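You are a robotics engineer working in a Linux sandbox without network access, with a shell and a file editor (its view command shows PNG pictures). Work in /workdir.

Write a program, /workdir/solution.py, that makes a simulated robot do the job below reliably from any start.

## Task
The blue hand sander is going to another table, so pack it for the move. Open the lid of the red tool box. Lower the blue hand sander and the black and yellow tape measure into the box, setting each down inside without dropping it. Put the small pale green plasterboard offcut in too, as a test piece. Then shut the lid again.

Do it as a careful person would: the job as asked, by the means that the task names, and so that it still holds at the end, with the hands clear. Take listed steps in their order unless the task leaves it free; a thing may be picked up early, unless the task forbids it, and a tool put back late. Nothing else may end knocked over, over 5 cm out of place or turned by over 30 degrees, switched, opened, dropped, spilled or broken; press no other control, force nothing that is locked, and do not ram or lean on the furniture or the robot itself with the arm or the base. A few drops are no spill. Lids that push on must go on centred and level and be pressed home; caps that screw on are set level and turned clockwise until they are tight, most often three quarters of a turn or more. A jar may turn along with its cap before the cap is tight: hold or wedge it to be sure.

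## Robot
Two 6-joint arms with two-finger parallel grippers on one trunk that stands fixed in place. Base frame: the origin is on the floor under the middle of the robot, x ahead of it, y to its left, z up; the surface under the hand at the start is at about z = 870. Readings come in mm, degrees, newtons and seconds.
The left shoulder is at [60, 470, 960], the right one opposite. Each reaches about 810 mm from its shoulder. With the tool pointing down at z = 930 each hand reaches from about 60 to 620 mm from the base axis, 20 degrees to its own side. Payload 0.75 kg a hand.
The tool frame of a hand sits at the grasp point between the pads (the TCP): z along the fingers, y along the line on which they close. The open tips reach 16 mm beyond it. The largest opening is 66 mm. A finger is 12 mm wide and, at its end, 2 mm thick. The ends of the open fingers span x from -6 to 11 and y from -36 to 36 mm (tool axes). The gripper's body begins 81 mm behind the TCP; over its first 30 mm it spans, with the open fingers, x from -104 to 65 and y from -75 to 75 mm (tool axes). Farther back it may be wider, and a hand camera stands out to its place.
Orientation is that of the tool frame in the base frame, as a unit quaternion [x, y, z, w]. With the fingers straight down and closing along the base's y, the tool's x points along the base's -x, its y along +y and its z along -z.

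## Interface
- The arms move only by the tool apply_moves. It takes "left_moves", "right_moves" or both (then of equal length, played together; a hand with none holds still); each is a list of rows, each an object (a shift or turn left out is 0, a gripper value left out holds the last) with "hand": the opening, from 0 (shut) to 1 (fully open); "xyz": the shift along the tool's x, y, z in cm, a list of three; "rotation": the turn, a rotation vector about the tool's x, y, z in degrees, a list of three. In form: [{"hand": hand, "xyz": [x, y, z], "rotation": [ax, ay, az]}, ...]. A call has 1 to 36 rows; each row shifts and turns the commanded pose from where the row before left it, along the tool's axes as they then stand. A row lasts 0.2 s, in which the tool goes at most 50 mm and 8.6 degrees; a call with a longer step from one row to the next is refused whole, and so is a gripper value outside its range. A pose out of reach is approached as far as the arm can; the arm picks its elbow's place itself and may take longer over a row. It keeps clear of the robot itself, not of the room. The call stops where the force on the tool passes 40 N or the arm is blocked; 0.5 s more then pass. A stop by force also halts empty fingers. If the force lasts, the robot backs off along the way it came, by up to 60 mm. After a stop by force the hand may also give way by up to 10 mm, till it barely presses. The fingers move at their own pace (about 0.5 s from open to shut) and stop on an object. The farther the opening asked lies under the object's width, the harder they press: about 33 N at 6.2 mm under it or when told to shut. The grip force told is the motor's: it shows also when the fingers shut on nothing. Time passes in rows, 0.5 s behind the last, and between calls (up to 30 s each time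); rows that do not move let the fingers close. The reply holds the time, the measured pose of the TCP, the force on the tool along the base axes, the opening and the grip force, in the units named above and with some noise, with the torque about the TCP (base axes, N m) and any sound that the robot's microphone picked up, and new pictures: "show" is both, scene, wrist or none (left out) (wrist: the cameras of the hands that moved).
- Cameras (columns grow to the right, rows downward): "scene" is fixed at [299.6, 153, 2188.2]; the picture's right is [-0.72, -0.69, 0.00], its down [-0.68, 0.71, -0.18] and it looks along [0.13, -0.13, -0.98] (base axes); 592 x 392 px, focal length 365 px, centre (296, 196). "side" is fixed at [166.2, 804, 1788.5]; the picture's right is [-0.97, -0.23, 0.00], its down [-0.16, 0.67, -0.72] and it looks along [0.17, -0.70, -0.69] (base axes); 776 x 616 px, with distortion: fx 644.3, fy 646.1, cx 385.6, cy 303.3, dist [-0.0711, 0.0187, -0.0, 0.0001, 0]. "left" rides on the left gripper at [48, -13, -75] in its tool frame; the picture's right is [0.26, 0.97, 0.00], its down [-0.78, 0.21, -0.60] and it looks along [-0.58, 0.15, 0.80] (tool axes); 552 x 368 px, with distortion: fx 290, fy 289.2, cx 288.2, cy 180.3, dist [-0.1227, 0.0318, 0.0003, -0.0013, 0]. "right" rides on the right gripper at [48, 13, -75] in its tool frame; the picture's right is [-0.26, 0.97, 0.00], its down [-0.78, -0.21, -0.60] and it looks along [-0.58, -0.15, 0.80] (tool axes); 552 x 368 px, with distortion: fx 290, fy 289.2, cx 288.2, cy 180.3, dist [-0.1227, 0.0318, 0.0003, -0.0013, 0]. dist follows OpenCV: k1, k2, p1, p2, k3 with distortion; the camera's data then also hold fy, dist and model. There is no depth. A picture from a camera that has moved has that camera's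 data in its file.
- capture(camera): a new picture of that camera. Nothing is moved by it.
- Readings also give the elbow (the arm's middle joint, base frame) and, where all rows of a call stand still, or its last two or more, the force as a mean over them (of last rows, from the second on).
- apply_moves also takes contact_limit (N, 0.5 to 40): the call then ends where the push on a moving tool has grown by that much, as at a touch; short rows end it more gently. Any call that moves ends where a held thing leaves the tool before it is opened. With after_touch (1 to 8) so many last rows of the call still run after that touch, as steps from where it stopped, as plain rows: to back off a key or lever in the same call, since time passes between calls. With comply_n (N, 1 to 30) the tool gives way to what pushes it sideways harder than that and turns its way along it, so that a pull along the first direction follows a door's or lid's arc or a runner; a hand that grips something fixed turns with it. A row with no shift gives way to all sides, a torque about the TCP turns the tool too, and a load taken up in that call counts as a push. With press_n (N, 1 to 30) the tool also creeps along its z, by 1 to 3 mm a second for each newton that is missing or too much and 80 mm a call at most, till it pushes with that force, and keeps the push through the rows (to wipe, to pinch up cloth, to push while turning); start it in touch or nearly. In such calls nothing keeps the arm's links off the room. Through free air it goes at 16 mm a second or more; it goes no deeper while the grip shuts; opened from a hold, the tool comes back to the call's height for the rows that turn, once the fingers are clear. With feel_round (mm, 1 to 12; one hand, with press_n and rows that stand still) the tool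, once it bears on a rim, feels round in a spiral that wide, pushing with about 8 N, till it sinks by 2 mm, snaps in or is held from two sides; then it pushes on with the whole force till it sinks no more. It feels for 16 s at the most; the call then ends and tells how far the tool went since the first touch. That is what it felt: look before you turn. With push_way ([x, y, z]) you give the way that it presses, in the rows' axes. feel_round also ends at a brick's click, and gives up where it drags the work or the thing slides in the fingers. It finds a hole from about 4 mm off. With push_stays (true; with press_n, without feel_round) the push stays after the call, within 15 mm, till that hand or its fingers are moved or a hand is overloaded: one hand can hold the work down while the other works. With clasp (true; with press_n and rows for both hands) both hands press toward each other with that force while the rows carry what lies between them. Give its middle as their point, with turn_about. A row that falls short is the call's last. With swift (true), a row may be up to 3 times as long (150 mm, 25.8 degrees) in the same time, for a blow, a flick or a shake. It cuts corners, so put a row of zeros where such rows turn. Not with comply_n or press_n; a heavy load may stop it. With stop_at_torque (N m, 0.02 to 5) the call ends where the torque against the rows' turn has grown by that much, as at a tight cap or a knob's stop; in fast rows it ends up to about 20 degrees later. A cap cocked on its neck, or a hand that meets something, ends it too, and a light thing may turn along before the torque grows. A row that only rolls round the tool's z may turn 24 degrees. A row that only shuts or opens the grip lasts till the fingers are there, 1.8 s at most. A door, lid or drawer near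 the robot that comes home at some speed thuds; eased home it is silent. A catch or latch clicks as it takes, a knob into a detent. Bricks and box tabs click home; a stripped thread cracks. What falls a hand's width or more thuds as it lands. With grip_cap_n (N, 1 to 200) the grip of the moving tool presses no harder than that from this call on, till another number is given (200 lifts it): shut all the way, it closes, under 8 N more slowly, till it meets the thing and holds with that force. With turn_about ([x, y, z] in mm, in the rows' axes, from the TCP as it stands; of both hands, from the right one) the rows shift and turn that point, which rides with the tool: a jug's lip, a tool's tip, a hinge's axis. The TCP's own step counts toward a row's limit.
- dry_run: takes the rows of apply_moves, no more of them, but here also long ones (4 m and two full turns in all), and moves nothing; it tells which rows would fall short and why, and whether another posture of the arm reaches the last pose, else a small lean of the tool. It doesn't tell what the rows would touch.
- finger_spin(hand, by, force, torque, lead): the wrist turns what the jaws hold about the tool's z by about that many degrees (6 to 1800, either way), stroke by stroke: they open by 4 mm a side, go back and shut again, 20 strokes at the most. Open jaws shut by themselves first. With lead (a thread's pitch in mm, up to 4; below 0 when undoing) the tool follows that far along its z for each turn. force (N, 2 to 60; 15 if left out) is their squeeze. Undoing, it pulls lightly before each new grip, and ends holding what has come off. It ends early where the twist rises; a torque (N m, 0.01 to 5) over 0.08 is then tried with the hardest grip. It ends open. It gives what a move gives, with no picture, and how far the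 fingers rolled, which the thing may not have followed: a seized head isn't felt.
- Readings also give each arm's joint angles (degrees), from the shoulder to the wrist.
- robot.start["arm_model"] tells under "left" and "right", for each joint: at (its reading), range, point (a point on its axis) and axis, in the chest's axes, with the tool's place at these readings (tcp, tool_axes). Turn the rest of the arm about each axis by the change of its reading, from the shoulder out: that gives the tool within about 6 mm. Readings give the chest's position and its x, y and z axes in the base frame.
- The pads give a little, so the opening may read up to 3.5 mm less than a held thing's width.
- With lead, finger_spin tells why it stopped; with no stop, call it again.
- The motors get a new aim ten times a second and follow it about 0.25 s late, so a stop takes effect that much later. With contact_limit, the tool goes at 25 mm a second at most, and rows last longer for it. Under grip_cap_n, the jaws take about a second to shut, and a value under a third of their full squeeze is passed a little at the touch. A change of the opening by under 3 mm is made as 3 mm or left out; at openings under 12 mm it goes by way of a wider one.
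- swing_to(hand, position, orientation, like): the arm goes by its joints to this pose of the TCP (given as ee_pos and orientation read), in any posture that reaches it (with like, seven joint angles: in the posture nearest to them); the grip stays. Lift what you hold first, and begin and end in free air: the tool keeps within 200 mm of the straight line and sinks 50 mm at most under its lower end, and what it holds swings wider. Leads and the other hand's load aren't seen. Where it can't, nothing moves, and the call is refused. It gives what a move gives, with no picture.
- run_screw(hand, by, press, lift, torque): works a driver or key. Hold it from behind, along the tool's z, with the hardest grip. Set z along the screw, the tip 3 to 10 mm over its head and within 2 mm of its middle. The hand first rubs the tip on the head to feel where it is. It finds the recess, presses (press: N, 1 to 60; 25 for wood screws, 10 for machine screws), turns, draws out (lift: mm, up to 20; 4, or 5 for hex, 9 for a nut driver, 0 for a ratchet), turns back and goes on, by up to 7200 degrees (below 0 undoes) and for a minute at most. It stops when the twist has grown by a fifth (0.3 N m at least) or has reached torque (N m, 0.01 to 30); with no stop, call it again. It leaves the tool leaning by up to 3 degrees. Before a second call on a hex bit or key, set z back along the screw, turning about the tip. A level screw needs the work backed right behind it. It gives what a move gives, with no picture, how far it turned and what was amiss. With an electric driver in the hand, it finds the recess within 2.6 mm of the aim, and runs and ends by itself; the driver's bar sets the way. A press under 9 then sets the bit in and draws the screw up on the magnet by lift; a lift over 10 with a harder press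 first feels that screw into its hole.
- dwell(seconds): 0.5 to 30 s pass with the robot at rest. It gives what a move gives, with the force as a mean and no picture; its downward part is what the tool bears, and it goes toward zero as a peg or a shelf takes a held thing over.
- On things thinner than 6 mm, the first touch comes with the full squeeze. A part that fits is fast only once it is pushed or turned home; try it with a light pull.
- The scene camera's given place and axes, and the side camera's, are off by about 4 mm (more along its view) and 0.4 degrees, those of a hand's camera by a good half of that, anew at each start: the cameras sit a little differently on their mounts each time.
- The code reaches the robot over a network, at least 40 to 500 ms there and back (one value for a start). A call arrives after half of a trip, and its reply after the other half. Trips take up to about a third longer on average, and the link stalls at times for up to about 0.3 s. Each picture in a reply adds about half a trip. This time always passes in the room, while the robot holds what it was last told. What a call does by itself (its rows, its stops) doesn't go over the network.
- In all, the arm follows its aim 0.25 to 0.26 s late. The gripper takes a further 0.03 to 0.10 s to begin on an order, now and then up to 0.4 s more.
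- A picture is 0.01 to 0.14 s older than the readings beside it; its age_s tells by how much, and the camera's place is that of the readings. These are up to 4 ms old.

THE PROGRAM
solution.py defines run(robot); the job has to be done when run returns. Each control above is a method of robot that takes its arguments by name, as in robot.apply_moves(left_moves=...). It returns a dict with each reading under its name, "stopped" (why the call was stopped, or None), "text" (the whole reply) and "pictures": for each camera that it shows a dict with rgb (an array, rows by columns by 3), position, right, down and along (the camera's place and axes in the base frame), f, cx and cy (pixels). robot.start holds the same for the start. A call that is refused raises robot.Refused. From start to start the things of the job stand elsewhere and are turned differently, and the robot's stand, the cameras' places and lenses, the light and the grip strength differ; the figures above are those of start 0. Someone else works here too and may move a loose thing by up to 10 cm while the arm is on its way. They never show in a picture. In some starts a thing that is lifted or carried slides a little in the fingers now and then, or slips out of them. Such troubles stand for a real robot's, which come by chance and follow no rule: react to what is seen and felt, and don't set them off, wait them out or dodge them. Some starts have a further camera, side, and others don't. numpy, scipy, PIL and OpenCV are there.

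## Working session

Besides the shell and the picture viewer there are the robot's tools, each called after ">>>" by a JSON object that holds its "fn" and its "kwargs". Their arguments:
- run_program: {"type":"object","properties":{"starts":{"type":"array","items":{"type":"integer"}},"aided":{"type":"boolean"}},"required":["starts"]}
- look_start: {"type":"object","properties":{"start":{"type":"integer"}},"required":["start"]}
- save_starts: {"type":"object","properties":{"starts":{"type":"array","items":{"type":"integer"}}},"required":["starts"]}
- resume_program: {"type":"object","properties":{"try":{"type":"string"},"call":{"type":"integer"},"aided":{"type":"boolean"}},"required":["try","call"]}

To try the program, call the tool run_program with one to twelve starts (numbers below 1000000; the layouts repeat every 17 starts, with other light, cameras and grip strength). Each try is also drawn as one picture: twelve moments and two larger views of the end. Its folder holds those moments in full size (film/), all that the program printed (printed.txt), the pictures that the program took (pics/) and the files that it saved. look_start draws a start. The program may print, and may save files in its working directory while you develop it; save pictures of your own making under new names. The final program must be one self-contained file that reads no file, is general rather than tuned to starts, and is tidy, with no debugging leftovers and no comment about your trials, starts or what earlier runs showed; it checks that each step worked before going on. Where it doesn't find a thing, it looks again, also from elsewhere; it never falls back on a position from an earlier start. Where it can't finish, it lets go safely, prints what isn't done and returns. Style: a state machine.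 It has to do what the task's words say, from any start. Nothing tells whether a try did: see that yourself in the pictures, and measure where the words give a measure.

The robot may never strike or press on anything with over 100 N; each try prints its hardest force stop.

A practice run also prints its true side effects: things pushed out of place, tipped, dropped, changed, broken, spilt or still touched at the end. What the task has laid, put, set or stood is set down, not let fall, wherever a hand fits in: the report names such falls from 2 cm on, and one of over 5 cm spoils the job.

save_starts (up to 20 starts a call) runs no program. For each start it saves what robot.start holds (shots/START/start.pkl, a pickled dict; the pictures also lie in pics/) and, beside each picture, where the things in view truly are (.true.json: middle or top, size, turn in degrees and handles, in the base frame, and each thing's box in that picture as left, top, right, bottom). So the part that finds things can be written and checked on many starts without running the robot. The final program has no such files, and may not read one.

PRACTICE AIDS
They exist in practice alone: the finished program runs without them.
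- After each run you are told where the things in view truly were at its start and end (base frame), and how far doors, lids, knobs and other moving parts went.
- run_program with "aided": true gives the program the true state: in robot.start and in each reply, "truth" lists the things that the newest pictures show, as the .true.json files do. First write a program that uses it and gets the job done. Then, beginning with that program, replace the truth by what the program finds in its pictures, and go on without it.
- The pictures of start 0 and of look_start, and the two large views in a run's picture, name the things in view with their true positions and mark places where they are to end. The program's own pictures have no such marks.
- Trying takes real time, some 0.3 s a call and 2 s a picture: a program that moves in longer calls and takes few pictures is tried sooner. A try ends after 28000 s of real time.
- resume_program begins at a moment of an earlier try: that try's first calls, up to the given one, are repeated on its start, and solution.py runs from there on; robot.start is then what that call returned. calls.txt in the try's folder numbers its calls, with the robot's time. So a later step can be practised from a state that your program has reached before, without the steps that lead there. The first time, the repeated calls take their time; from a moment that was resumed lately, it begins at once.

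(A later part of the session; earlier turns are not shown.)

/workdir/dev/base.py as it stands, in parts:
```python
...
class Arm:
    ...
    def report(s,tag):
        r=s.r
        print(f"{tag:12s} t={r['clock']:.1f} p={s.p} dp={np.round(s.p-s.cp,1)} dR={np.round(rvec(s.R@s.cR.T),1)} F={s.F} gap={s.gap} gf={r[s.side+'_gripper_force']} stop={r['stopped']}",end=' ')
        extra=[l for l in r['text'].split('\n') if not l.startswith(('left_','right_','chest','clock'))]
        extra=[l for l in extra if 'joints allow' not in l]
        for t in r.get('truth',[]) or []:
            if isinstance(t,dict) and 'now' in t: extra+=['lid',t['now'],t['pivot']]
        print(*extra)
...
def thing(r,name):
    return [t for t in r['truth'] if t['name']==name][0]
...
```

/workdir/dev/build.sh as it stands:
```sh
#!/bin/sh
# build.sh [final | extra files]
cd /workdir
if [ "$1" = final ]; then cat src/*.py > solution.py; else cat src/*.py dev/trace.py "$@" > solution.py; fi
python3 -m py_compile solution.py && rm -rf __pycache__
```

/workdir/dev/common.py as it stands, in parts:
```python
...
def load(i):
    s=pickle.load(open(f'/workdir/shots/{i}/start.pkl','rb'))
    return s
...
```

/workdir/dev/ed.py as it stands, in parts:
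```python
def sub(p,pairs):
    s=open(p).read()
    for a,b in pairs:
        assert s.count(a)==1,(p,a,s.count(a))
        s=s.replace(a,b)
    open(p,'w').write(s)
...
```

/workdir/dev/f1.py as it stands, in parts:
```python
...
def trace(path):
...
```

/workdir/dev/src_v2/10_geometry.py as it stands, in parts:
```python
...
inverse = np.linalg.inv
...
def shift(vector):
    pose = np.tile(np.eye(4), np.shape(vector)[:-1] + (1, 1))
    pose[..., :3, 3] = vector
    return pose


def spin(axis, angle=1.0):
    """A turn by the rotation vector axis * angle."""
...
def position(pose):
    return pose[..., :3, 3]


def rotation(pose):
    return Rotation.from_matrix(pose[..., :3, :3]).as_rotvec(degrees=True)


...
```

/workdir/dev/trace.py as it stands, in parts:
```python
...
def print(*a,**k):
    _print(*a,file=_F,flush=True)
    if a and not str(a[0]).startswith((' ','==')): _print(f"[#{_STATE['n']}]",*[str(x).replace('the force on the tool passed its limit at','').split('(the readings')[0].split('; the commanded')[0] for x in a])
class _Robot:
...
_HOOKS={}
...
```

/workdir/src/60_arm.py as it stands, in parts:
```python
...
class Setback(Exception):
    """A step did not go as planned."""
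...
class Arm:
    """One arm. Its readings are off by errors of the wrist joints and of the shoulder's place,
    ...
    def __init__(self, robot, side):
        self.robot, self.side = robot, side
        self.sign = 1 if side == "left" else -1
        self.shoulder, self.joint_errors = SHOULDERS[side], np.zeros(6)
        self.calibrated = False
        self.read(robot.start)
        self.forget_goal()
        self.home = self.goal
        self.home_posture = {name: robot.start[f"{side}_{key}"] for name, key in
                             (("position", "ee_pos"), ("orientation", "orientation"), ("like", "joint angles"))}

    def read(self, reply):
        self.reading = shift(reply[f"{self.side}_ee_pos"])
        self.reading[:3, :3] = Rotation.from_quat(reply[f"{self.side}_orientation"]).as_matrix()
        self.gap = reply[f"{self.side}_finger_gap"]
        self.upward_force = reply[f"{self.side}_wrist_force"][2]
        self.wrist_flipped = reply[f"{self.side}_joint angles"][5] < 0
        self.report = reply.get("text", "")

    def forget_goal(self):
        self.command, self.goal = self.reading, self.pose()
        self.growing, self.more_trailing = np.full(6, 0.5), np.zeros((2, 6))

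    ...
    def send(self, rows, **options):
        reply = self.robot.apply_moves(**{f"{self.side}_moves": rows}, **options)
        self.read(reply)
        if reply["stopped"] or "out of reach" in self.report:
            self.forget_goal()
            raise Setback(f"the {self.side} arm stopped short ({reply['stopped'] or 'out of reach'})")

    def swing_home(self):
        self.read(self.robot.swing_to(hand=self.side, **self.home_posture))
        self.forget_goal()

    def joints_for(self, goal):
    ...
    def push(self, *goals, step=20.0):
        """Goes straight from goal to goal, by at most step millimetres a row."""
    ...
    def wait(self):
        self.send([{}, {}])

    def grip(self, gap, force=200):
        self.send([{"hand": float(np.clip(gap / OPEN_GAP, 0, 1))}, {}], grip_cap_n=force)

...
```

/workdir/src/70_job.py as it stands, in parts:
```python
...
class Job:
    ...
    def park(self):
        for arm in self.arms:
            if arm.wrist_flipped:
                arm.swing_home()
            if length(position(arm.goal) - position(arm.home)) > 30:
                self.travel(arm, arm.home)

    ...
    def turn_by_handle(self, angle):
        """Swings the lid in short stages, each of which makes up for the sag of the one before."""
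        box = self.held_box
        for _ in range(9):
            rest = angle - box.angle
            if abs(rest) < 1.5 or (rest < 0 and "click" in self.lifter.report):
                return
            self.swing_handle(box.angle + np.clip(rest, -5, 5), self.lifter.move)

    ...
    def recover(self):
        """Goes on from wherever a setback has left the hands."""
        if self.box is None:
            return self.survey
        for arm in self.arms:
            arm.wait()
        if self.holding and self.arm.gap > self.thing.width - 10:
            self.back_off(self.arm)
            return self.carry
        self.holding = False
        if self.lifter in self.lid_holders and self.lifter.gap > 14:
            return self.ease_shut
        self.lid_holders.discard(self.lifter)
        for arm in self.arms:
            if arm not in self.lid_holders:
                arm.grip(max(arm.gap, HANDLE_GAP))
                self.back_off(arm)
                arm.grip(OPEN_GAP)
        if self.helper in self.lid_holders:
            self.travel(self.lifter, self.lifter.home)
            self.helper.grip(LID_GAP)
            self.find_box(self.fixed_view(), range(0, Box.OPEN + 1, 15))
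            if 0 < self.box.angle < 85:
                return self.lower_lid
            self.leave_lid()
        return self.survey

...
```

```bash
cd /workdir; grep -v '^   #' runs/022_start33/trace.txt | sed -n 8,32p;  sed -n '/== drag/,/== survey/p' runs/022_start33/trace.txt; grep -v '^   #' runs/022_start48/trace.txt | sed -n 8,24p; sed -n '/== lower_lid/,$p' runs/022_start48/trace.txt
```

```text
  calibrated right [-8.1  6.6  1.5] [-0.   0.  -0.  -0.1 -1.4  1.5] q0.86 m172 x[ 11.6 -16.   -4.3   0.3   1.9  -6.3  -0. ]
== decide #7
  move plasterboard offcut False 5.0 tilt 40 joints [ -1.  66.  34.  11.  41. -18.] pull [-127.6  -25.     0. ]
== approach #7
  #9 sight 7.47913944589977 [ 718. -453.  875.] -61.6 q0.94 m99 x[-4.3 -2.8  5.5 -0.7  0.2 -0.3]
== drag #9
== survey #23
  #25 box True [465. -66. 870.] 2.2 0 q0.91 m154 x[-2.7  0.1  0.4  0.  -0.   0.   2.3]
   hand sander True [504. 287. 870.] 17.0 False
   tape measure True [ 392. -459.  870.] 179.3 False
   plasterboard offcut True [ 594. -476.  870.] -65.5 False
== decide #25
== raise_lid #25
  #30 seen ('[464. -66. 868.] 2.2', np.float64(1.2)) q0.86 m175 x[ 3.   0.4 -1.7  0.1 -1.2  0.1 -2.8]
== prop_lid #42
  #43 box True [471. -62. 870.] 2.2 16.9 q0.75 m82 x[ 5.6  3.6  0.  -0.  -0.  -0.  -4.4]
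  #51 box True [468. -67. 870.] 2.3 24.5 q0.84 m125 x[-3.2 -4.3  0.2  0.  -0.   0.2  7.6]
== swing_open #51
== survey #61
  #63 box True [468. -66. 870.] 2.0 105 q0.72 m141 x[-1.8  0.1  0.2  0.  -0.  -0.3  0.8]
   hand sander True [504. 287. 870.] 16.9 False
   tape measure True [ 393. -460.  870.] 178.9 False
   plasterboard offcut True [ 594. -476.  870.] -65.4 False
== decide #63
  move hand sander True 13.0 tilt 12 joints [-27.  30.  77.   9.  64. -48.] spot [-35.  85.   5.] -90.0
== drag #9
   #10 t26 r grip<drag n2 p[ 656. -464.  925.] e[ 1.4 -0.2  1.1] r0.1 lag-0.5 g33.0 F[-8  2  2]
   #11 t28 r drag n5 p[ 746. -449.  925.] e[-2.4 -1.8 -3.6] r1.0 lag-3.9 g33.0 F[-16   0   1]
   #12 t29 r settle<drag n1 p[ 749. -448.  929.] e[ 0.6 -0.5  0.3] r0.3 lag-4.2 g33.0 F[-32  -1  -1]
   #13 t30 r land<drag n4 p[ 752. -446.  911.] e[3.4 1.5 8.4] r1.5 lag3.4 g33.0 F[ 8 -1  7]
   #14 t31 r land<drag n1 p[ 752. -446.  907.] e[4.  1.5 7.6] r1.5 lag2.6 g33.0 F[ 8 -1  6]
   #15 t32 r land<drag n1 p[ 752. -446.  903.] e[3.9 1.6 6.8] r1.4 lag1.8 g33.0 F[ 3 -1  5]
   #16 t33 r land<drag n1 p[ 752. -446.  901.] e[4.2 1.8 7.9] r1.5 lag2.9 g33.0 F[ 8 -1  6]
   #17 t34 r land<drag n1 p[ 753. -446.  900.] e[5.  1.6 9.6] r1.9 lag4.6 g32.8 F[13  0  7]
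   #18 t34 r land<drag n1 p[ 754. -445.  900.] e[ 5.7  2.  12.4] r2.2 lag7.3 g33.0 F[ 2 -2  6]
   #19 t35 r land<drag n1 p[ 754. -446.  900.] e[ 5.7  2.  15.4] r2.3 lag10.3 g33.0 F[-9  1  7]
   #20 t36 r relax<land n1 p[ 755. -445.  900.] e[ 1.1  0.7 -0.2] r0.5 lag-5.2 g33.0 F[-30   0   1]
   #21 t41 r drag n20 p[ 631. -472.  898.] e[ 4.4 -1.4  5.2] r1.5 lag-14.9 g33.0 F[20 -1 -3]
   #22 t42 r drag n4 p[ 635. -467.  945.] e[-4.3  1.  -7.5] r0.9 lag-25.0 g33.0 F[ -3   0 -10]
   #23 t44 r grip<drag n2 p[ 635. -465.  946.] e[-3.9  3.  -6.4] r0.5 lag-23.9 g66.0 F[-1  0 -8]
== survey #23
  calibrated right [-1.  10.7 -0.1] [ 0.   0.   0.  -0.4 -2.6 -2.2] q0.76 m164 x[-31.4 -20.4 -10.6  -2.4   1.2   5.9  -0. ]
== decide #7
  move plasterboard offcut False 5.0 tilt 36 joints [  9.  65.  33. -36.  74.  82.] spot [ 380. -340.  870.] 60.0
== approach #7
  #9 sight 7.120879241725063 [ 676. -483.  876.] -64.4 q0.86 m84 x[-3.7  2.4  5.7  0.6  0.2  1. ]
== pick #9
  #11 sight 0.5050768314189041 [ 676. -483.  875.] -64.0 q0.90 m95 x[-0.4 -0.2 -0.2  0.4 -0.1  0.4]
== carry #24
  #25 box True [399.  -5. 870.] -7.7 0 q0.93 m154 x[-1.7 -0.3  0.1  0.  -0.   0.1  1.6]
== set_down #27
== survey #37
  #39 box True [399.  -5. 870.] -7.7 0 q0.93 m155 x[-1.8 -0.2  0.1  0.  -0.   0.1  1.7]
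   hand sander True [495. 339. 870.] -92.4 False
   tape measure True [ 514. -379.  870.] 60.8 False
   plasterboard offcut True [ 389. -336.  870.] 59.5 False
== decide #39
== raise_lid #39
== lower_lid #194
   #195 t377 l turn_on_finger<lower_lid n10 p[ 372.  202. 1048.] e[ 3.3  7.  -5.2] r1.6 lag1.6 g50.0 F[ 2 -1  5]
   #196 t378 l settle<turn_on_finger n1 p[ 368.  198. 1051.] e[-0.7  2.3 -2.8] r0.8 lag-5.0 g49.7 F[-2 10 -2]
   #197 t382 r travel<view_of_lid n18 p[ 321. -195. 1232.] e[1.9 4.5 0.7] r0.1 lag1.0 g65.9 F[-6 -7 -9]
  #198 seen ('[400. -12. 873.] -9.5', np.float64(21.7)) q0.74 m150 x[-0.5 -4.3  2.4 -0.4 -0.2  0.1  0.7]
   #199 t386 r travel<take_handle n10 p[ 427. -117. 1157.] e[0.2 0.2 0.7] r0.6 lag4.6 g65.9 F[2 1 7]
   #200 t387 r grip<take_handle n2 p[ 428. -117. 1156.] e[ 1.1  0.2 -0.3] r0.6 lag3.6 g55.9 F[2 2 7]
   #201 t389 r take_handle<lower_lid n2 p[ 427.  -93. 1137.] e[ 0.4  0.4 -0.3] r0.4 lag6.2 g55.9 F[2 0 7]
   #202 t390 r take_handle<lower_lid n3 p[ 426.  -74. 1119.] e[ 0.1 -0.5 -3.1] r0.5 lag4.3 g55.9 F[3 0 7]
   #203 t392 r take_handle<lower_lid n3 p[ 426.  -56. 1103.] e[ 1.  -1.7 -3.1] r0.6 lag0.7 g55.9 F[-7 -6  1]
   #204 t392 r take_handle<lower_lid n1 p[ 426.  -56. 1103.] e[ 1.1 -1.3 -3.2] r0.5 lag0.6 g55.9 F[-5 -6  0]
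   #205 t394 r grip<take_handle n2 p[ 426.  -56. 1103.] e[ 1.4 -1.3 -3.5] r0.5 lag0.3 g21.9 F[-6 -6  2]
== ease_shut #205
   #206 t395 l ease_shut n3 p[ 368.  196. 1038.] e[-0.1 -1.1  3.3] r1.0 lag3.7 g50.0 F[ 0 -1  7]
   #207 t398 l leave_lid<ease_shut n8 p[ 288.  213. 1035.] e[ 3.2  2.3 -0.1] r0.9 lag-4.6 g50.0 F[  4 -14  -6]
   #208 t399 l grip<leave_lid n2 p[ 287.  214. 1035.] e[ 2.6  3.9 -0.1] r1.0 lag-4.6 g65.9 F[  2 -10  -5]
   #209 t401 r swing_handle<turn_by_handle n3 p[ 415.  -53. 1092.] e[-2.6  0.9 -3.6] r1.1 lag-14.0 g21.9 F[14 10  5]
   #210 t402 r swing_handle<turn_by_handle n4 p[ 404.  -51. 1081.] e[-2.6  1.2 -4.2] r0.6 lag-16.7 g21.9 F[11 11  4]
   #211 t404 r swing_handle<turn_by_handle n3 p[ 398.  -50. 1073.] e[-1.8  1.2 -3.9] r0.6 lag-19.7 g21.9 F[10 10  3]
   #212 t405 r swing_handle<turn_by_handle n1 p[ 397.  -50. 1073.] e[-2.3  1.4 -4.5] r0.5 lag-23.8 g21.9 F[ 9 10  1]
   #213 t406 r swing_handle<turn_by_handle n1 p[ 397.  -50. 1073.] e[-2.4  1.3 -4.6] r0.6 lag-27.9 g21.9 F[-2  4 -6]
   #214 t407 r swing_handle<turn_by_handle n1 p[ 397.  -50. 1073.] e[-1.9  1.  -4.1] r0.6 lag-31.6 g21.9 F[-2  8 -6]
   #215 t408 r swing_handle<turn_by_handle n1 p[ 401.  -52. 1076.] e[ 1.6 -0.8 -0.9] r0.7 lag-32.0 g22.1 F[-6  3 -9]
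   #216 t409 r swing_handle<ease_shut n1 p[ 402.  -53. 1078.] e[ 4.8 -1.8  3.9] r0.8 lag-27.8 g22.1 F[15 15 -1]
   #217 t410 r swing_handle<ease_shut n1 p[ 400.  -52. 1077.] e[ 5.  -1.8  4.8] r0.7 lag-26.8 g22.1 F[15 16  0]
   #218 t411 r swing_handle<ease_shut n1 p[ 398.  -52. 1074.] e[ 4.9 -1.6  4.7] r0.7 lag-26.8 g22.1 F[13 16  0]
   #219 t412 r swing_handle<ease_shut n1 p[ 396.  -51. 1071.] e[ 4.3 -1.7  4.7] r0.7 lag-26.7 g22.1 F[14 15  0] heard: click
   #220 t414 r grip<leave_handle n2 p[ 397.  -52. 1071.] e[0. 0. 0.] r0.0 lag0.0 g56.2 F[-3 -4 -2]
ease_shut: the right arm stopped short (out of reach)
== recover #220
   #221 t416 l wait<recover n2 p[ 286.  216. 1036.] e[2.1 5.4 0.5] r1.0 lag-4.0 g65.9 F[ 1 -5 -4]
   #222 t417 r wait<recover n2 p[ 396.  -52. 1071.] e[-0.1  0.   0.1] r0.2 lag0.1 g56.2 F[-2 -2 -1]
== ease_shut #222
   #223 t418 r swing_handle<turn_by_handle n4 p[ 403.  -57. 1100.] e[ 4.  -6.3 22.9] r0.2 lag22.9 g56.2 F[-13 -10  -7]
   #224 t420 r swing_handle<turn_by_handle n4 p[ 403.  -54. 1086.] e[-2.  -2.5  2.4] r0.7 lag22.7 g56.2 F[-14 -10  -6]
   #225 t422 r swing_handle<turn_by_handle n4 p[ 404.  -58. 1100.] e[ 4.9 -7.3 23.2] r0.7 lag11.6 g56.2 F[17 12  5]
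   #226 t423 r swing_handle<turn_by_handle n4 p[ 401.  -52. 1084.] e[-4.4  0.2  0.5] r0.5 lag24.0 g56.2 F[-14 -10  -6]
   #227 t425 r swing_handle<turn_by_handle n4 p[ 399.  -53. 1079.] e[-0.6 -2.2  2. ] r0.3 lag11.9 g56.2 F[16 11  3]
   #228 t426 r swing_handle<ease_shut n1 p[ 394.  -50. 1074.] e[-3.5  0.4 -1. ] r0.7 lag11.7 g56.2 F[16 11  4]
   #229 t427 r swing_handle<ease_shut n1 p[ 392.  -50. 1071.] e[-3.4  0.1 -1.3] r0.6 lag11.6 g56.2 F[15 11  2]
   #230 t428 r swing_handle<ease_shut n1 p[ 390.  -50. 1070.] e[-3.5 -0.2  0.9] r0.5 lag13.9 g56.2 F[15 12  4]
   #231 t429 r swing_handle<ease_shut n1 p[ 389.  -50. 1071.] e[-2.8 -0.6  4.5] r0.2 lag17.5 g55.9 F[14 10  6]
   #232 t430 r grip<leave_handle n2 p[ 389.  -50. 1071.] e[-2.9 -0.7  4.5] r0.1 lag17.6 g55.9 F[12 10  5]
   #233 t432 r leave_handle<ease_shut n4 p[ 372. -112. 1115.] e[-0.8 -3.4 -2.5] r0.9 lag14.1 g56.2 F[8 7 0]
   #234 t438 r travel<leave_handle n22 p[ 304. -480. 1177.] e[ 4.1 -9.5 18.5] r0.9 lag12.9 g56.2 F[ 2  1 -6]
   #235 t439 r grip<leave_handle n2 p[ 303. -481. 1178.] e[  3.3 -10.5  19.5] r0.7 lag13.8 g65.9 F[ 2  0 -6]
== survey #235
   #236 t447 l travel<park n36 p[ 299.  468. 1147.] e[ -1.5  -1.7 -11.1] r4.3 lag-17.6 g65.9 F[ 2 -1 -8]
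   #237 t448 l travel<park n1 p[ 299.  469. 1157.] e[-0.9 -0.6 -1.6] r0.3 lag-7.2 g65.9 F[ 2 -1 -8]
  #238 box True [407. -12. 870.] -9.4 0 q0.93 m153 x[ 4.8 -3.2  0.1  0.  -0.   0.1  1.5]
   hand sander True [387.  78. 875.] -99.4 True
   tape measure True [438. -42. 875.] 35.6 True
   plasterboard offcut True [ 374. -123.  875.] -129.4 True
== decide #238
== finish #238
done: the sander, the tape measure and the offcut are in the box, and its lid is shut
```

```bash
cd /workdir/dev; python3 - <<'E'
import pickle,glob
st,log=pickle.load(open('../runs/022_start48/log.pkl','rb'))
calls=[(m,k,r) for m,k,r in log if m!='state']
for i in (213,218,219,220):
    print(i+1,calls[i][1],'\n',calls[i][2]['text'][:1200],'\n')
n=0
for f in sorted(glob.glob('../runs/0[12][0-9]_*/trace.txt')):
    for l in open(f):
        if 'out of reach' in l or 'stopped short' in l: print(f[8:20],l.strip()[:150])
E
grep -n "" ../runs/021_start48/calls.txt | sed -n 1,30p | cut -c1-120
```

```text
214 {'right_moves': [{'xyz': [-0.260425718829822, -0.2282786906558215, -0.32626298485837424], 'rotation': [0.20653499166973366, -0.4519908699111925, 0.09840369391931224]}]} 
 clock: 407.1
left_ee_pos: [279.1, 221.2, 1023.3]
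left_orientation: [0.029, 0.729, -0.041, 0.683]
left_wrist_force: [2.7, -7.0, -4.6]
left_ft_torque: [0.05, 0.28, -0.1]
left_finger_gap: 65.9
left_gripper_force: 0.0
left_joint angles: [84.8, -4.8, 0.0, 144.2, -95.9, 80.0, 140.7]
left_elbow: [63.1, 436.1, 1263.9]
right_ee_pos: [390.0, -62.0, 1070.2]
right_orientation: [-0.588, 0.699, 0.265, 0.309]
right_wrist_force: [-2.2, 7.6, -5.9]
right_ft_torque: [-0.09, 0.24, 0.35]
right_finger_gap: 21.9
right_gripper_force: 33.1
right_joint angles: [40.5, 9.0, 0.0, 89.3, 39.6, 48.8, -57.6]
right_elbow: [140.0, -401.0, 1246.9]
right joints allow a turn about the tool's z of: [230.0, -110.0]
chest position: [0.1, 0.0, 960.0]
chest axes: [[1.0, 0.0, 0.0], [0.0, 1.0, -0.0001], [0.0, 0.0001, 1.0]] 

219 {'right_moves': [{'xyz': [0.22001244701476708, 0.19551682153253297, 0.18760143900146886], 'rotation': [0.9646279094275049, -0.020672209567076875, -1.0855937272086509]}]} 
 clock: 412.3
left_ee_pos: [279.0, 221.9, 1023.6]
left_orientation: [0.029, 0.728, -0.042, 0.683]
left_wrist_force: [0.4, -5.7, -4.1]
left_ft_torque: [0.01, 0.21, -0.08]
left_finger_gap: 65.9
left_gripper_force: 0.1
left_joint angles: [84.8, -4.9, 0.0, 144.3, -96.0, 80.1, 140.8]
left_elbow: [63.1, 436.1, 1263.9]
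right_ee_pos: [388.7, -63.0, 1067.4]
right_orientation: [-0.599, 0.683, 0.233, 0.348]
right_wrist_force: [14.0, 14.7, -0.4]
right_ft_torque: [0.07, 0.58, 0.34]
right_finger_gap: 22.1
right_gripper_force: 33.6
right_joint angles: [41.9, 6.8, 0.0, 93.6, 38.3, 42.1, -60.9]
right_elbow: [129.9, -406.9, 1251.1]
right joints allow a turn about the tool's z of: [230.0, -110.0]
chest position: [0.0, -0.1, 960.0]
chest axes: [[1.0, 0.0, 0.0001], [0.0, 1.0, -0.0001], [-0.0001, 0.0001, 1.0]]
heard: click 

220 {'right_moves': [{'hand': 0.8484848484848485}, {}], 'grip_cap_n': 200} 
 clock: 414.4
left_ee_pos: [279.0, 222.0, 1023.7]
left_orientation: [0.029, 0.728, -0.042, 0.683]
left_wrist_force: [1.5, -5.3, -3.6]
left_mean force: [1.15, -5.19, -4.57]
left_ft_torque: [0.03, 0.18, -0.08]
left_finger_gap: 65.9
left_gripper_force: 0.1
left_joint angles: [84.8, -4.9, 0.0, 144.3, -96.0, 80.1, 140.8]
left_elbow: [63.1, 436.1, 1263.9]
right_ee_pos: [389.3, -64.0, 1067.3]
right_orientation: [-0.599, 0.684, 0.23, 0.347]
right_wrist_force: [-2.6, -3.5, -2.4]
right_mean force: [-2.1, -1.67, -1.5]
right_ft_torque: [0.23, -0.15, -0.18]
right_finger_gap: 56.2
right_gripper_force: 0.0
right_joint angles: [41.9, 6.7, 0.0, 93.5, 37.6, 42.1, -60.5]
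right_elbow: [129.9, -406.9, 1251.1]
right hand out of reach, approached as far as the arm can: row 1 (row 1: the arm can't take that pose from this posture; short by 0.0 mm and 3.0 degrees)
right joints allow a turn about the tool's z of: [230.0, -110.0]
chest position: [0.1, -0.1, 960.0]
chest axes: [[1.0, 0.0, 0.0], [0.0, 1.0, 0.0], [0.0, 0.0, 1.0]] 

221 {'left_moves': [{}, {}]} 
 clock: 415.7
left_ee_pos: [279.0, 222.0, 1023.8]
left_orientation: [0.028, 0.728, -0.042, 0.683]
left_wrist_force: [1.3, -4.8, -4.0]
left_mean force: [1.14, -5.04, -4.36]
left_ft_torque: [0.02, 0.21, -0.06]
left_finger_gap: 65.9
left_gripper_force: 0.0
left_joint angles: [84.8, -4.9, 0.0, 144.3, -96.0, 80.1, 140.8]
left_elbow: [63.1, 436.1, 1263.9]
right_ee_pos: [389.3, -64.0, 1067.4]
right_orientation: [-0.6, 0.683, 0.229, 0.347]
right_wrist_force: [-1.0, -1.5, -1.6]
right_mean force: [-2.31, -2.46, -2.08]
right_ft_torque: [0.27, -0.13, -0.24]
right_finger_gap: 56.2
right_gripper_force: 0.2
right_joint angles: [42.0, 6.7, 0.0, 93.5, 37.6, 42.2, -60.5]
right_elbow: [129.9, -406.9, 1251.1]
left joints allow a turn about the tool's z of: [310.0, -30.0]
chest position: [0.1, -0.1, 960.0]
chest axes: [[1.0, 0.0, 0.0], [0.0, 1.0, 0.0], [0.0, 0.0, 1.0]] 

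012_start1/t ease_shut: the left arm stopped short: stopped in row 4 (left hand): the held thing left the tool; the commanded pose is now the measured one
012_start13/ set_down: the right arm stopped short: stopped in row 1 (right hand): the force on the tool passed its limit at 40 N (the readings are from after the 
012_start13/ ease_shut: the right arm stopped short: stopped in row 18 (right hand): the held thing left the tool; the commanded pose is now the measured one
012_start16/ raise_lid: the right arm stopped short: stopped in row 3 (right hand): the force on the tool passed its limit at 40 N (the readings are from after the
013_start18/ ease_shut: the left arm stopped short: stopped in row 3 (left hand): the force on the tool passed its limit at 40 N (the readings are from after the s
013_start33/ raise_lid: the right arm stopped short: stopped in row 3 (right hand): the force on the tool passed its limit at 40 N (the readings are from after the
013_start33/ ease_shut: the right arm stopped short: stopped in row 3 (right hand): the force on the tool passed its limit at 40 N (the readings are from after the
013_start33/ raise_lid: the right arm stopped short: stopped in row 3 (right hand): the force on the tool passed its limit at 40 N (the readings are from after the
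013_start33/ ease_shut: the right arm stopped short: stopped in row 4 (right hand): the force on the tool passed its limit at 40 N (the readings are from after the
013_start33/ raise_lid: the right arm stopped short: stopped in row 3 (right hand): the force on the tool passed its limit at 40 N (the readings are from after the
013_start33/ ease_shut: the right arm stopped short: stopped in row 2 (right hand): the force on the tool passed its limit at 40 N (the readings are from after the
013_start33/ raise_lid: the right arm stopped short: stopped in row 3 (right hand): the force on the tool passed its limit at 40 N (the readings are from after the
013_start33/ raise_lid: the right arm stopped short: stopped in row 3 (right hand): the force on the tool passed its limit at 40 N (the readings are from after the
013_start33/ raise_lid: the right arm stopped short: stopped in row 3 (right hand): the force on the tool passed its limit at 40 N (the readings are from after the
013_start33/ raise_lid: the right arm stopped short: stopped in row 3 (right hand): the force on the tool passed its limit at 40 N (the readings are from after the
013_start33/ raise_lid: the right arm stopped short: stopped in row 3 (right hand): the force on the tool passed its limit at 40 N (the readings are from after the
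013_start33/ raise_lid: the right arm stopped short: stopped in row 3 (right hand): the force on the tool passed its limit at 40 N (the readings are from after the
019_start33/ drag: the right arm stopped short (stopped in row 7 (right hand): the force on the tool passed its limit at 40 N (the readings are from after the stop
019_start33/ recover: the right arm stopped short (stopped in row 3 (right hand): the force on the tool passed its limit at 40 N (the readings are from after the s
019_start33/ recover: the right arm stopped short (stopped in row 3 (right hand): the force on the tool passed its limit at 40 N (the readings are from after the s
019_start33/ survey: the right arm stopped short (out of reach)
019_start33/ survey: the right arm stopped short (out of reach)
019_start33/ survey: the right arm stopped short (out of reach)
019_start33/ survey: the right arm stopped short (out of reach)
019_start33/ #120 seen the right arm stopped short (out of reach) q0.90 m77 x[ 1.1 -1.5  0.  -0.   0.  -0.5]
019_start33/ raise_lid: the right arm stopped short (out of reach)
019_start33/ survey: the right arm stopped short (out of reach)
019_start33/ survey: the right arm stopped short (out of reach)
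019_start33/ survey: the right arm stopped short (out of reach)
019_start33/ #155 seen the right arm stopped short (out of reach) q0.78 m42 x[ 8.7 17.8  0.  -0.   0.  -8.3]
019_start33/ raise_lid: the right arm stopped short (out of reach)
019_start33/ survey: the right arm stopped short (out of reach)
019_start33/ park: the right arm stopped short (out of reach)
022_start48/ ease_shut: the right arm stopped short (out of reach)
1:1 0.2 s capture
2:2 5.2 s apply_moves
3:3 5.5 s capture
4:4 10.3 s apply_moves
5:5 15.0 s apply_moves
6:6 15.3 s capture
7:7 20.6 s apply_moves
8:8 30.7 s apply_moves
9:9 31.0 s capture
10:10 33.1 s apply_moves
11:11 34.4 s apply_moves
12:12 35.6 s apply_moves
13:13 36.8 s apply_moves
14:14 38.0 s apply_moves
15:15 40.6 s apply_moves
16:16 41.9 s apply_moves
17:17 47.6 s apply_moves
18:18 48.0 s capture
19:19 60.6 s apply_moves
20:20 68.7 s apply_moves
21:21 70.2 s apply_moves
22:22 74.9 s apply_moves
23:23 75.2 s capture
24:24 79.0 s apply_moves
25:25 80.5 s apply_moves
26:26 81.7 s apply_moves
27:27 83.2 s apply_moves
28:28 84.6 s apply_moves
29:29 85.7 s apply_moves
30:30 87.6 s apply_moves
```

```bash
cd /workdir/dev; python3 - <<'E'
from ed import *
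sub('../src/60_arm.py',[
('''        self.home = self.goal
        self.home_posture = {name: robot.start[f"{side}_{key}"] for name, key in
                             (("position", "ee_pos"), ("orientation", "orientation"), ("like", "joint angles"))}

    def read(self, reply):
        self.reading = shift(reply[f"{self.side}_ee_pos"])
        self.reading[:3, :3] = Rotation.from_quat(reply[f"{self.side}_orientation"]).as_matrix()
        self.gap = reply[f"{self.side}_finger_gap"]
        self.upward_force = reply[f"{self.side}_wrist_force"][2]
        self.wrist_flipped = reply[f"{self.side}_joint angles"][5] < 0
        self.report = reply.get("text", "")
''','''        self.home, self.home_posture = self.goal, self.posture

    def read(self, reply):
        point, quaternion, angles = (reply[f"{self.side}_{name}"] for name in ("ee_pos", "orientation", "joint angles"))
        self.posture = {"position": point, "orientation": quaternion, "like": angles}
        self.reading = shift(point) @ spin(Rotation.from_quat(quaternion).as_rotvec(degrees=True))
        self.wrist_flipped = angles[5] < 0
        self.gap = reply[f"{self.side}_finger_gap"]
        self.upward_force = reply[f"{self.side}_wrist_force"][2]
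        self.report = reply.get("text", "")
'''),
('''        if reply["stopped"] or "out of reach" in self.report:
            self.forget_goal()
            raise Setback(f"the {self.side} arm stopped short ({reply['stopped'] or 'out of reach'})")

    def swing_home(self):
        self.read(self.robot.swing_to(hand=self.side, **self.home_posture))
        self.forget_goal()
''','''        if reply["stopped"]:
            self.forget_goal()
            raise Setback(f"the {self.side} arm was stopped ({reply['stopped']})")
        if "out of reach" in self.report:
            self.swing_to(self.posture)
            raise Setback(f"the {self.side} arm fell short")

    def swing_to(self, posture):
        """Goes to a posture by the joints, which also makes its command known again."""
        self.read(self.robot.swing_to(hand=self.side, **posture))
        self.forget_goal()
''')])
sub('../src/70_job.py',[
("arm.swing_home()","arm.swing_to(arm.home_posture)"),
('''        box = self.held_box
        for _ in range(9):
            rest = angle - box.angle
            if abs(rest) < 1.5 or (rest < 0 and "click" in self.lifter.report):
                return
''','''        box, rising = self.held_box, angle > 10
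        for _ in range(9):
            rest = angle - box.angle
            if rest < 1.5 if rising else rest > -1.5 or "click" in self.lifter.report:
                return
'''),
('''        if self.holding and self.arm.gap > self.thing.width - 10:
''','''        if self.holding and abs(self.arm.gap - self.thing.width) < 10:
'''),
("if self.lifter in self.lid_holders and self.lifter.gap > 14:","if self.lifter in self.lid_holders and 14 < self.lifter.gap < 32:"),
])
E
cat > x4.py <<'E'
def run(robot):
    r=_Robot(robot); a=Arm(r,'right')
    print(robot.start['text'][-400:])
    p0=a.reading
    rep=r.swing_to(hand='right',**a.posture); a.read(rep); print(rep['text'][-700:]); print('moved',position(a.reading)-position(p0),rotation(inverse(p0)@a.reading))
    a.forget_goal(); a.wait(); print('moved',position(a.reading)-position(p0))
    a.push(a.goal@shift(-80*Z)); print('lag',position(a.reading)-position(a.command))
    a.push(shift([-50,-150,50])@a.goal); print('lag',position(a.reading)-position(a.command))
    a.posture={'position':[300.4, -469.7, 1158.3],'orientation':[0.002, 1.0, 0.001, -0.003],'like':[0.0, -19.3, 0.0, 90.8, 0.1, 108.8, 0.1]}
    a.swing_to(a.posture); print(a.report[-600:]); a.push(shift([30,0,-30])@a.goal); print('lag',position(a.reading)-position(a.command))
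E
./build.sh dev/x4.py; sed -n 218,222p ../runs/022_start48/calls.txt
```

```text
218 411.2 s apply_moves
219 412.3 s apply_moves
220 414.4 s apply_moves
221 415.7 s apply_moves
222 416.9 s apply_moves
```

>>> {"fn": "resume_program", "kwargs": {"try": "022_start48", "call": 220, "aided": true}}

```text
start 48: the program ran to its end; ended at 425 s after 6 calls; force stops 0; side effects: none; picture: runs/023_start48/film.png
truly, at the start (base frame, mm): fitter's tool box lid middle [385.0, -16.0, 1037.0], turned to -0.0 degrees (shut 0.0, open 105.0); hand sander middle [480.0, 327.0, 911.0], turned -92.0 degrees; fitter's tool box middle [386.0, -16.0, 931.0], turned -97.0 degrees; tape measure middle [501.0, -391.0, 903.0], turned -118.0 degrees; plasterboard offcut middle [665.0, -495.0, 880.0], turned 116.0 degrees; steel pipe middle [527.0, 472.0, 902.0], turned -90.0 degrees
truly, at the end (base frame, mm): fitter's tool box lid middle [393.0, -23.0, 1037.0], turned to -0.0 degrees (shut 0.0, open 105.0); hand sander middle [374.0, 70.0, 915.0], turned -99.0 degrees; fitter's tool box middle [394.0, -23.0, 931.0], turned -99.0 degrees; tape measure middle [428.0, -52.0, 907.0], turned -145.0 degrees; plasterboard offcut middle [365.0, -134.0, 880.0], turned 49.0 degrees; steel pipe middle [527.0, 472.0, 902.0], turned -90.0 degrees; plaster crumb middle [670.0, 283.0, 878.0], turned 10.0 degrees
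truly, parts that move: fitter's tool box lid turns from 0 (shut) to 105 (open) degrees: -0 at the start, -0 to 105 on the way, -0 at the end
[#0] es: [41.9, 6.7, 0.0, 93.5, 37.6, 42.1, -60.5]
right_elbow: [130.1, -407.1, 1251.0]
right hand out of reach, approached as far as the arm can: row 1 (row 1: the arm can't take that pose from this posture; short by 0.0 mm and 3.0 degrees)
right joints allow a turn about the tool's z of: [230.0, -110.0]
chest position: [0.1, -0.1, 960.0]
chest axes: [[1.0, 0.0, 0.0], [0.0, 1.0, 0.0], [0.0, 0.0, 1.0]]
[#1] left_ee_pos: [278.9, 221.9, 1023.7]
left_orientation: [0.029, 0.728, -0.042, 0.683]
left_wrist_force: [1.7, -5.1, -4.2]
left_ft_torque: [0.04, 0.2, -0.06]
left_finger_gap: 65.9
left_gripper_force: 0.1
left_joint angles: [84.8, -4.9, 0.0, 144.3, -96.0, 80.1, 140.8]
left_elbow: [62.9, 436.1, 1263.9]
right_ee_pos: [389.4, -63.9, 1067.4]
right_orientation: [-0.6, 0.684, 0.23, 0.347]
right_wrist_force: [-0.3, 0.1, 5.2]
right_ft_torque: [-0.06, 0.08, 0.02]
right_finger_gap: 55.9
right_gripper_force: 0.0
right_joint angles: [42.0, 6.7, 0.0, 93.5, 37.6, 42.2, -60.4]
right_elbow: [130.1, -407.1, 1251.0]
chest position: [0.1, -0.1, 960.0]
chest axes: [[1.0, 0.0, 0.0], [0.0, 1.0, 0.0], [0.0, 0.0, 1.0]]
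[#1] moved [-0.1  0.   0.1] [-0.   0.  -0.1]
[#2] moved [-0.1  0.1  0. ]
[#3] lag [  3.1   4.5 -17.9]
[#4] lag [ 4.6  1.2 -8.9]
[#5] 0, -4.6, -4.0]
left_ft_torque: [0.06, 0.13, -0.02]
left_finger_gap: 65.9
left_gripper_force: 0.0
left_joint angles: [84.8, -5.0, 0.0, 144.3, -96.0, 80.1, 140.8]
left_elbow: [63.1, 436.9, 1263.9]
right_ee_pos: [298.8, -468.2, 1154.9]
right_orientation: [-0.003, 1.0, 0.003, -0.006]
right_wrist_force: [-9.8, 1.0, -11.9]
right_ft_torque: [0.08, -0.31, 0.08]
right_finger_gap: 56.2
right_gripper_force: 0.0
right_joint angles: [0.1, -19.5, 0.0, 91.6, 0.4, 108.6, -0.1]
right_elbow: [15.9, -470.1, 1263.0]
chest position: [0.1, -0.1, 960.0]
chest axes: [[1.0, 0.0, 0.0], [0.0, 1.0, 0.0], [0.0, 0.0, 1.0]]
[#6] lag [-0.  -2.9  4.8]
```

```bash
cd /workdir; dev/build.sh; grep -n "== survey\|travel<park" runs/020_start33/trace.txt | head -6; grep -n "== survey\|travel<park" runs/021_start48/trace.txt | head -6; sed -n 14,22p runs/020_start33/calls.txt
```

```text
1:== survey #0
9:   #4 t10 l travel<park n18 p[ 299.  468. 1159.] e[-1.2 -2.1  1. ] r0.4 lag-0.7 g66.0 F[12  0  9]
12:   #7 t18 r travel<park n15 p[ 300. -467. 1159.] e[0.1 2.7 0.6] r0.6 lag-1.5 g66.0 F[13  0 10]
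30:== survey #18
31:   #19 t40 r travel<park n16 p[ 302. -469. 1160.] e[1.7 1.2 2. ] r0.3 lag-0.0 g66.0 F[14  0 10]
82:== survey #56
1:== survey #0
9:   #4 t10 l travel<park n18 p[ 302.  469. 1158.] e[ 1.4 -0.8  0.1] r0.1 lag-1.5 g65.9 F[12 -1  8]
12:   #7 t21 r travel<park n20 p[ 299. -469. 1158.] e[-1.7  1.5 -0.5] r0.5 lag-2.3 g65.9 F[12  0  8]
29:== survey #16
30:   #17 t48 r travel<park n24 p[ 300. -471. 1160.] e[-0.5 -0.2  1.7] r0.2 lag-0.1 g65.9 F[12  0 10]
81:== survey #54
14 30.4 s apply_moves
15 31.4 s apply_moves
16 32.5 s apply_moves
17 34.9 s apply_moves
18 36.0 s apply_moves
19 40.0 s apply_moves
20 40.2 s capture
21 51.0 s apply_moves
22 59.1 s apply_moves
```

>>> {"fn": "resume_program", "kwargs": {"try": "021_start48", "call": 17, "aided": true}}

```text
start 48: the program ran to its end; ended at 483 s after 227 calls; force stops 0; side effects: none; picture: runs/024_start48/film.png
truly, at the start (base frame, mm): fitter's tool box lid middle [385.0, -16.0, 1037.0], turned to -0.0 degrees (shut 0.0, open 105.0); hand sander middle [480.0, 327.0, 911.0], turned -92.0 degrees; fitter's tool box middle [386.0, -16.0, 931.0], turned -97.0 degrees; tape measure middle [501.0, -391.0, 903.0], turned -118.0 degrees; plasterboard offcut middle [665.0, -495.0, 880.0], turned 116.0 degrees; steel pipe middle [527.0, 472.0, 902.0], turned -90.0 degrees
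truly, at the end (base frame, mm): fitter's tool box lid middle [393.0, -20.0, 1037.0], turned to -0.0 degrees (shut 0.0, open 105.0); hand sander middle [372.0, 72.0, 915.0], turned -98.0 degrees; fitter's tool box middle [394.0, -20.0, 931.0], turned -99.0 degrees; tape measure middle [429.0, -49.0, 907.0], turned -145.0 degrees; plasterboard offcut middle [366.0, -130.0, 880.0], turned 50.0 degrees; steel pipe middle [527.0, 472.0, 902.0], turned -90.0 degrees
truly, parts that move: fitter's tool box lid turns from 0 (shut) to 105 (open) degrees: -0 at the start, -0 to 105 on the way, -0 at the end
[#227] done: the sander, the tape measure and the offcut are in the box, and its lid is shut
pick set_down raise_lid pick set_down pick set_down pick set_down take_open_lid finish t=482.9
```

>>> {"fn": "resume_program", "kwargs": {"try": "020_start33", "call": 19, "aided": true}}

```text
start 33: the program ran to its end; ended at 319 s after 158 calls; force stops 0; side effects: none; picture: runs/025_start33/film.png
truly, at the start (base frame, mm): fitter's tool box lid middle [464.0, -73.0, 1037.0], turned to -0.0 degrees (shut 0.0, open 105.0); hand sander middle [503.0, 276.0, 911.0], turned 17.0 degrees; fitter's tool box middle [465.0, -73.0, 931.0], turned -88.0 degrees; tape measure middle [391.0, -465.0, 903.0], turned 0.0 degrees; plasterboard offcut middle [719.0, -457.0, 880.0], turned -62.0 degrees; steel pipe middle [577.0, 422.0, 902.0], turned -90.0 degrees
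truly, at the end (base frame, mm): fitter's tool box lid middle [472.0, -72.0, 1037.0], turned to -0.0 degrees (shut 0.0, open 105.0); hand sander middle [434.0, 0.0, 915.0], turned -88.0 degrees; fitter's tool box middle [473.0, -72.0, 931.0], turned -88.0 degrees; tape measure middle [510.0, -99.0, 907.0], turned 46.0 degrees; plasterboard offcut middle [775.0, -429.0, 880.0], turned -63.0 degrees; steel pipe middle [577.0, 422.0, 902.0], turned -90.0 degrees
truly, parts that move: fitter's tool box lid turns from 0 (shut) to 105 (open) degrees: -0 at the start, -0 to 105 on the way, -0 at the end
[#59] slid True q0.70 m74 x[-3.7  8.   2.6 -2.7 -2.4 -1.4]
[#158] not done: the plasterboard offcut is not in the box
raise_lid pick set_down pick set_down take_open_lid give_up t=318.9
```

```bash
cd /workdir; grep -v '^   #' runs/024_start48/trace.txt | sed -n 8,24p;  grep -v '^   #' runs/025_start33/trace.txt | sed -n 8,50p;  sed -n '/== drag/,/== survey/p' runs/025_start33/trace.txt
```

```text
  calibrated right [-2.1 11.7 -1.4] [ 0.   0.  -0.  -0.6 -2.7 -2.3] q0.80 m177 x[-32.5 -19.9  -9.8  -2.3   1.4   5.9  -0. ]
== decide #7
  move plasterboard offcut False 5.0 tilt 30 joints [  1.  63.  34. -30.  79.  86.] spot [ 380. -340.  870.] 60.0
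== approach #7
  #9 sight 6.852966256592943 [ 643. -556.  876.] -79.3 q0.80 m95 x[-3.3  1.6  5.8 -0.2 -0.3  0.8]
== pick #9
  #14 sight 1.5217817083943874 [ 643. -556.  875.] -79.2 q0.89 m97 x[-0.7 -0.5 -1.2 -0.1 -0.3  0. ]
== carry #31
  #32 box True [399.  -5. 870.] -7.7 0 q0.93 m155 x[-1.9 -0.3  0.1  0.  -0.   0.1  1.8]
== set_down #34
== survey #45
  #47 box True [399.  -5. 870.] -7.7 0 q0.93 m155 x[-2.  -0.2  0.1  0.  -0.   0.1  1.7]
   hand sander True [495. 339. 870.] -92.3 False
   tape measure True [ 513. -379.  870.] 62.9 False
   plasterboard offcut True [ 392. -336.  870.] 59.4 False
== decide #47
== raise_lid #47
  calibrated right [-8.   7.9  1.7] [ 0.   0.   0.  -0.2 -1.2  1.6] q0.83 m166 x[ -5.3 -11.7  -6.3  -0.8   0.8   1.7  -0. ]
== decide #7
  no move for plasterboard offcut False 5.0
  no move for plasterboard offcut False 5.0
  no move for plasterboard offcut False 5.0
  no move for plasterboard offcut False 5.0
  no move for plasterboard offcut False 5.0
  no move for plasterboard offcut False 5.0
== raise_lid #7
  #12 seen ('[467. -65. 872.] 2.2', np.float64(-1.4)) q0.84 m169 x[-1.8 -0.1  1.8 -0.1  1.1  0.1  2.6]
== prop_lid #26
  #27 box True [472. -62. 870.] 2.3 18.9 q0.78 m83 x[ 6.2  4.   0.  -0.  -0.   0.1 -1.7]
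  #35 box True [469. -66. 870.] 2.3 24.2 q0.83 m124 x[-3.  -4.1  0.2  0.  -0.   0.   5.4]
== swing_open #35
== survey #45
  #47 box True [469. -66. 870.] 1.9 105 q0.72 m140 x[-0.3 -0.3  0.2  0.  -0.  -0.4  0.4]
   hand sander True [504. 287. 870.] 16.9 False
   tape measure True [ 392. -459.  870.] -3.0 False
   plasterboard offcut True [ 778. -422.  870.] -63.6 False
== decide #47
  move hand sander True 13.0 tilt 12 joints [-27.  30.  77.   9.  64. -48.] spot [-35.  85.   5.] -90.0
== approach #47
  #49 sight 7.698680047562016 [502. 280. 870.] 16.4 q0.89 m143 x[ 0.  -7.2 -0.2  0.3 -1.6 -0.5]
== pick #49
  #51 sight 0.5818803821549561 [502. 280. 870.] 16.4 q0.89 m146 x[ 1.   0.5 -0.1  0.2 -1.5 -0. ]
== carry #56
  #57 box True [469. -66. 870.] 1.9 105 q0.71 m139 x[-0.6 -0.   0.2  0.  -0.  -0.   0.3]
slid True q0.70 m74 x[-3.7  8.   2.6 -2.7 -2.4 -1.4]
== carry #59
  #60 box True [469. -66. 870.] 1.9 105 q0.71 m115 x[ 0.6 -0.2  0.1 -0.  -0.  -0.  -0.2]
  #62 load False q0.54 m48 x[-2.9  3.5 -1.  -0.9 -1.9 -0.3]
  #63 box True [469. -66. 870.] 1.9 105 q0.71 m116 x[ 0.8 -0.   0.1 -0.  -0.   0.  -0.4]
== set_down #63
== survey #77
  #79 box True [469. -66. 870.] 1.9 105 q0.71 m140 x[-0.9  0.2  0.2  0.  -0.  -0.   0.4]
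   hand sander True [431.  18. 875.] -88.1 True
   tape measure True [ 392. -459.  870.] -2.9 False
   plasterboard offcut True [ 778. -423.  870.] -63.8 False
== decide #79
  move tape measure True 13.0 tilt 12 joints [  1.   7. 113.  -1.  47.   5.] spot [ 35. -25.   5.] 45.0
== approach #79
  #81 sight 4.066529543747959 [ 390. -461.  871.] 1.2 q0.84 m55 x[-2.  -1.1  1.3  0.8  0.7  4.1]
== pick #81
```

```bash
cd /workdir/dev; cat inhand.py; cat tr.py; grep -c slid ../runs/0[12][0-9]_*/trace.txt | grep -v ':0'; grep -h "^slid" ../runs/0[12][0-9]_*/trace.txt
```

```text
from lib import *
import pickle,re
np.set_printoptions(precision=0)
# in-hand offset of the carried thing (true centre in the read tool frame) for each call from grip to release
for d in sorted(sum((glob.glob(a) for a in sys.argv[1:]),[])):
    start,log=pickle.load(open(d+'/log.pkl','rb')); n=0; seq=[]; st=''
    for m,k,r in log:
        if m=='state':
            st=k
            if k=='survey' and seq:
                o=np.array([s[2] for s in seq]); dev=length(o-o[0]); 
                print(d[-7:],seq[0][1][-7:],f'max shift {dev.max():.0f} at #{seq[int(dev.argmax())][0]}',o[0],'->',o[dev.argmax()],'tilt',[round(s[3]) for s in seq[:7]],'gap',seq[0][4],seq[-1][4]); seq=[]
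            continue
        n+=1
        if st not in('pick','carry','set_down','recover') or m!='apply_moves': continue
        s='left' if 'left_moves' in k else 'right'
        if r[s+'_gripper_force']<8: continue
        T=handpose(r,s)
        c=[(length(np.array(t['centre'])-position(T)),t) for t in r.get('truth',[]) if 'box' not in t['name']]
        if not c: continue
        dist,t=min(c,key=lambda a:a[0])
        if dist<90: seq.append((n,t['name'],position(inverse(T)@shift(t['centre'])),t.get('tilt',0) or 0,r[s+'_finger_gap']))
import pickle,sys,re,numpy as np
# tr.py run [names] : print calls at which true things moved
def moves(d,names=None,thr=2.0):
    start,log=pickle.load(open(d+'/log.pkl','rb'))
    lines={}
    for l in open(d+'/trace.txt'):
        m=re.match(r'   #(\d+) ',l)
        if m: lines[int(m.group(1))]=re.sub(' +',' ',l.strip())
    last={}; n=0; st=''
    for t in start.get('truth',[]): last[t['name']]=t
    for m,k,r in log:
        if m=='state': st=k; continue
        n+=1
        for t in r.get('truth',[]) or []:
            nm=t['name']
            if nm=='plasterboard offcut' and t['centre'][0]>780: continue
            if names and not any(x==nm or (x in nm and 'box' not in nm) for x in names): continue
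            o=last.get(nm)
            if o is None: last[nm]=t; continue
            dd=np.subtract(t['centre'],o['centre']); dy=(t.get('yaw',0)-o.get('yaw',0)+180)%360-180
            if np.linalg.norm(dd)>=thr or abs(dy)>=2:
                yield n,st,nm,dd,dy,t,lines.get(n,m); last[nm]=t
if __name__=='__main__':
    for n,st,nm,dd,dy,t,l in moves(sys.argv[1],sys.argv[2:]): print(n,st,nm[-8:],dd,dy,t['centre'],'tilt',t.get('tilt'),t.get('now',''),'|',l[:120])
../runs/014_start21/trace.txt:1
../runs/025_start33/trace.txt:1
slid True q0.60 m63 x[ 6.8 -0.7 -1.2 -0.8 -4.1  0.9]
slid True q0.70 m74 x[-3.7  8.   2.6 -2.7 -2.4 -1.4]
```

```bash
cd /workdir/dev; python3 inhand.py '../runs/01[4-7]_*' '../runs/02[0-5]_*' > /tmp/ih.txt 2>&1; wc -l /tmp/ih.txt; awk '{for(i=1;i<=NF;i++) if($i=="shift") print $(i+1)}' /tmp/ih.txt | sort -n | uniq -c | tr '\n' ';'; echo; awk '{for(i=1;i<=NF;i++) if($i=="shift" && $(i+1)>=9) print}' /tmp/ih.txt | cut -c1-170
```

```text
177 /tmp/ih.txt
     16 1;     42 2;     26 3;     40 4;     22 5;      5 6;      7 7;      7 8;      3 9;      1 10;      2 16;      1 17;
start24  sander max shift 17 at #140 [-17.   1.  26.] -> [-0.  5. 28.] tilt [0, 1, 10, 14, 12, 5, 1] gap 26.0 26.2
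start33  sander max shift 9 at #88 [-8.  3. 29.] -> [ 1.  1. 28.] tilt [0, 1, 16, 14, 8, 1, 1] gap 26.4 26.2
start24  sander max shift 16 at #127 [-16.   1.  24.] -> [-0.  5. 26.] tilt [0, 1, 10, 14, 11, 6, 1] gap 26.0 26.0
start41  sander max shift 16 at #113 [-10.   1.  19.] -> [ 5.  4. 21.] tilt [0, 1, 10, 14, 11, 6, 1] gap 25.2 25.2
start33  sander max shift 10 at #71 [-10.   3.  25.] -> [-1.  2. 27.] tilt [0, 1, 17, 14, 9, 9, 2] gap 25.8 25.8
start50  sander max shift 9 at #89 [-7.  3. 29.] -> [ 1.  1. 28.] tilt [0, 1, 17, 14, 8, 2, 1] gap 26.4 26.4
start33  sander max shift 9 at #81 [-12.   2.  24.] -> [-3.  1. 24.] tilt [0, 0, 16, 14, 8, 2, 2] gap 25.4 25.2
```

```bash
cd /workdir; cat > dev/x5.py <<'E'
# fault injection: the load leaves the hand
_F5={'done':0}
def _kind(j): return int(abs(j.robot.start['truth'][0]['centre'][0]*7+j.robot.start['left_wrist_force'][0]*10))
def _drop(j,when):
    k=_kind(j)
    if not _F5['done'] and j.into_box and j.thing is j.things[k%3] and when==('carry','carry','set_down')[k//3%3]:
        _F5['done']=1; print('INJECT',j.thing.name,when); j.arm.grip(60); j.arm.grip(0)
_HOOKS['carry']=lambda j:_drop(j,'carry')
_HOOKS['set_down']=lambda j:_drop(j,'set_down')
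E
dev/build.sh dev/x5.py
```

```text
(no output)
```

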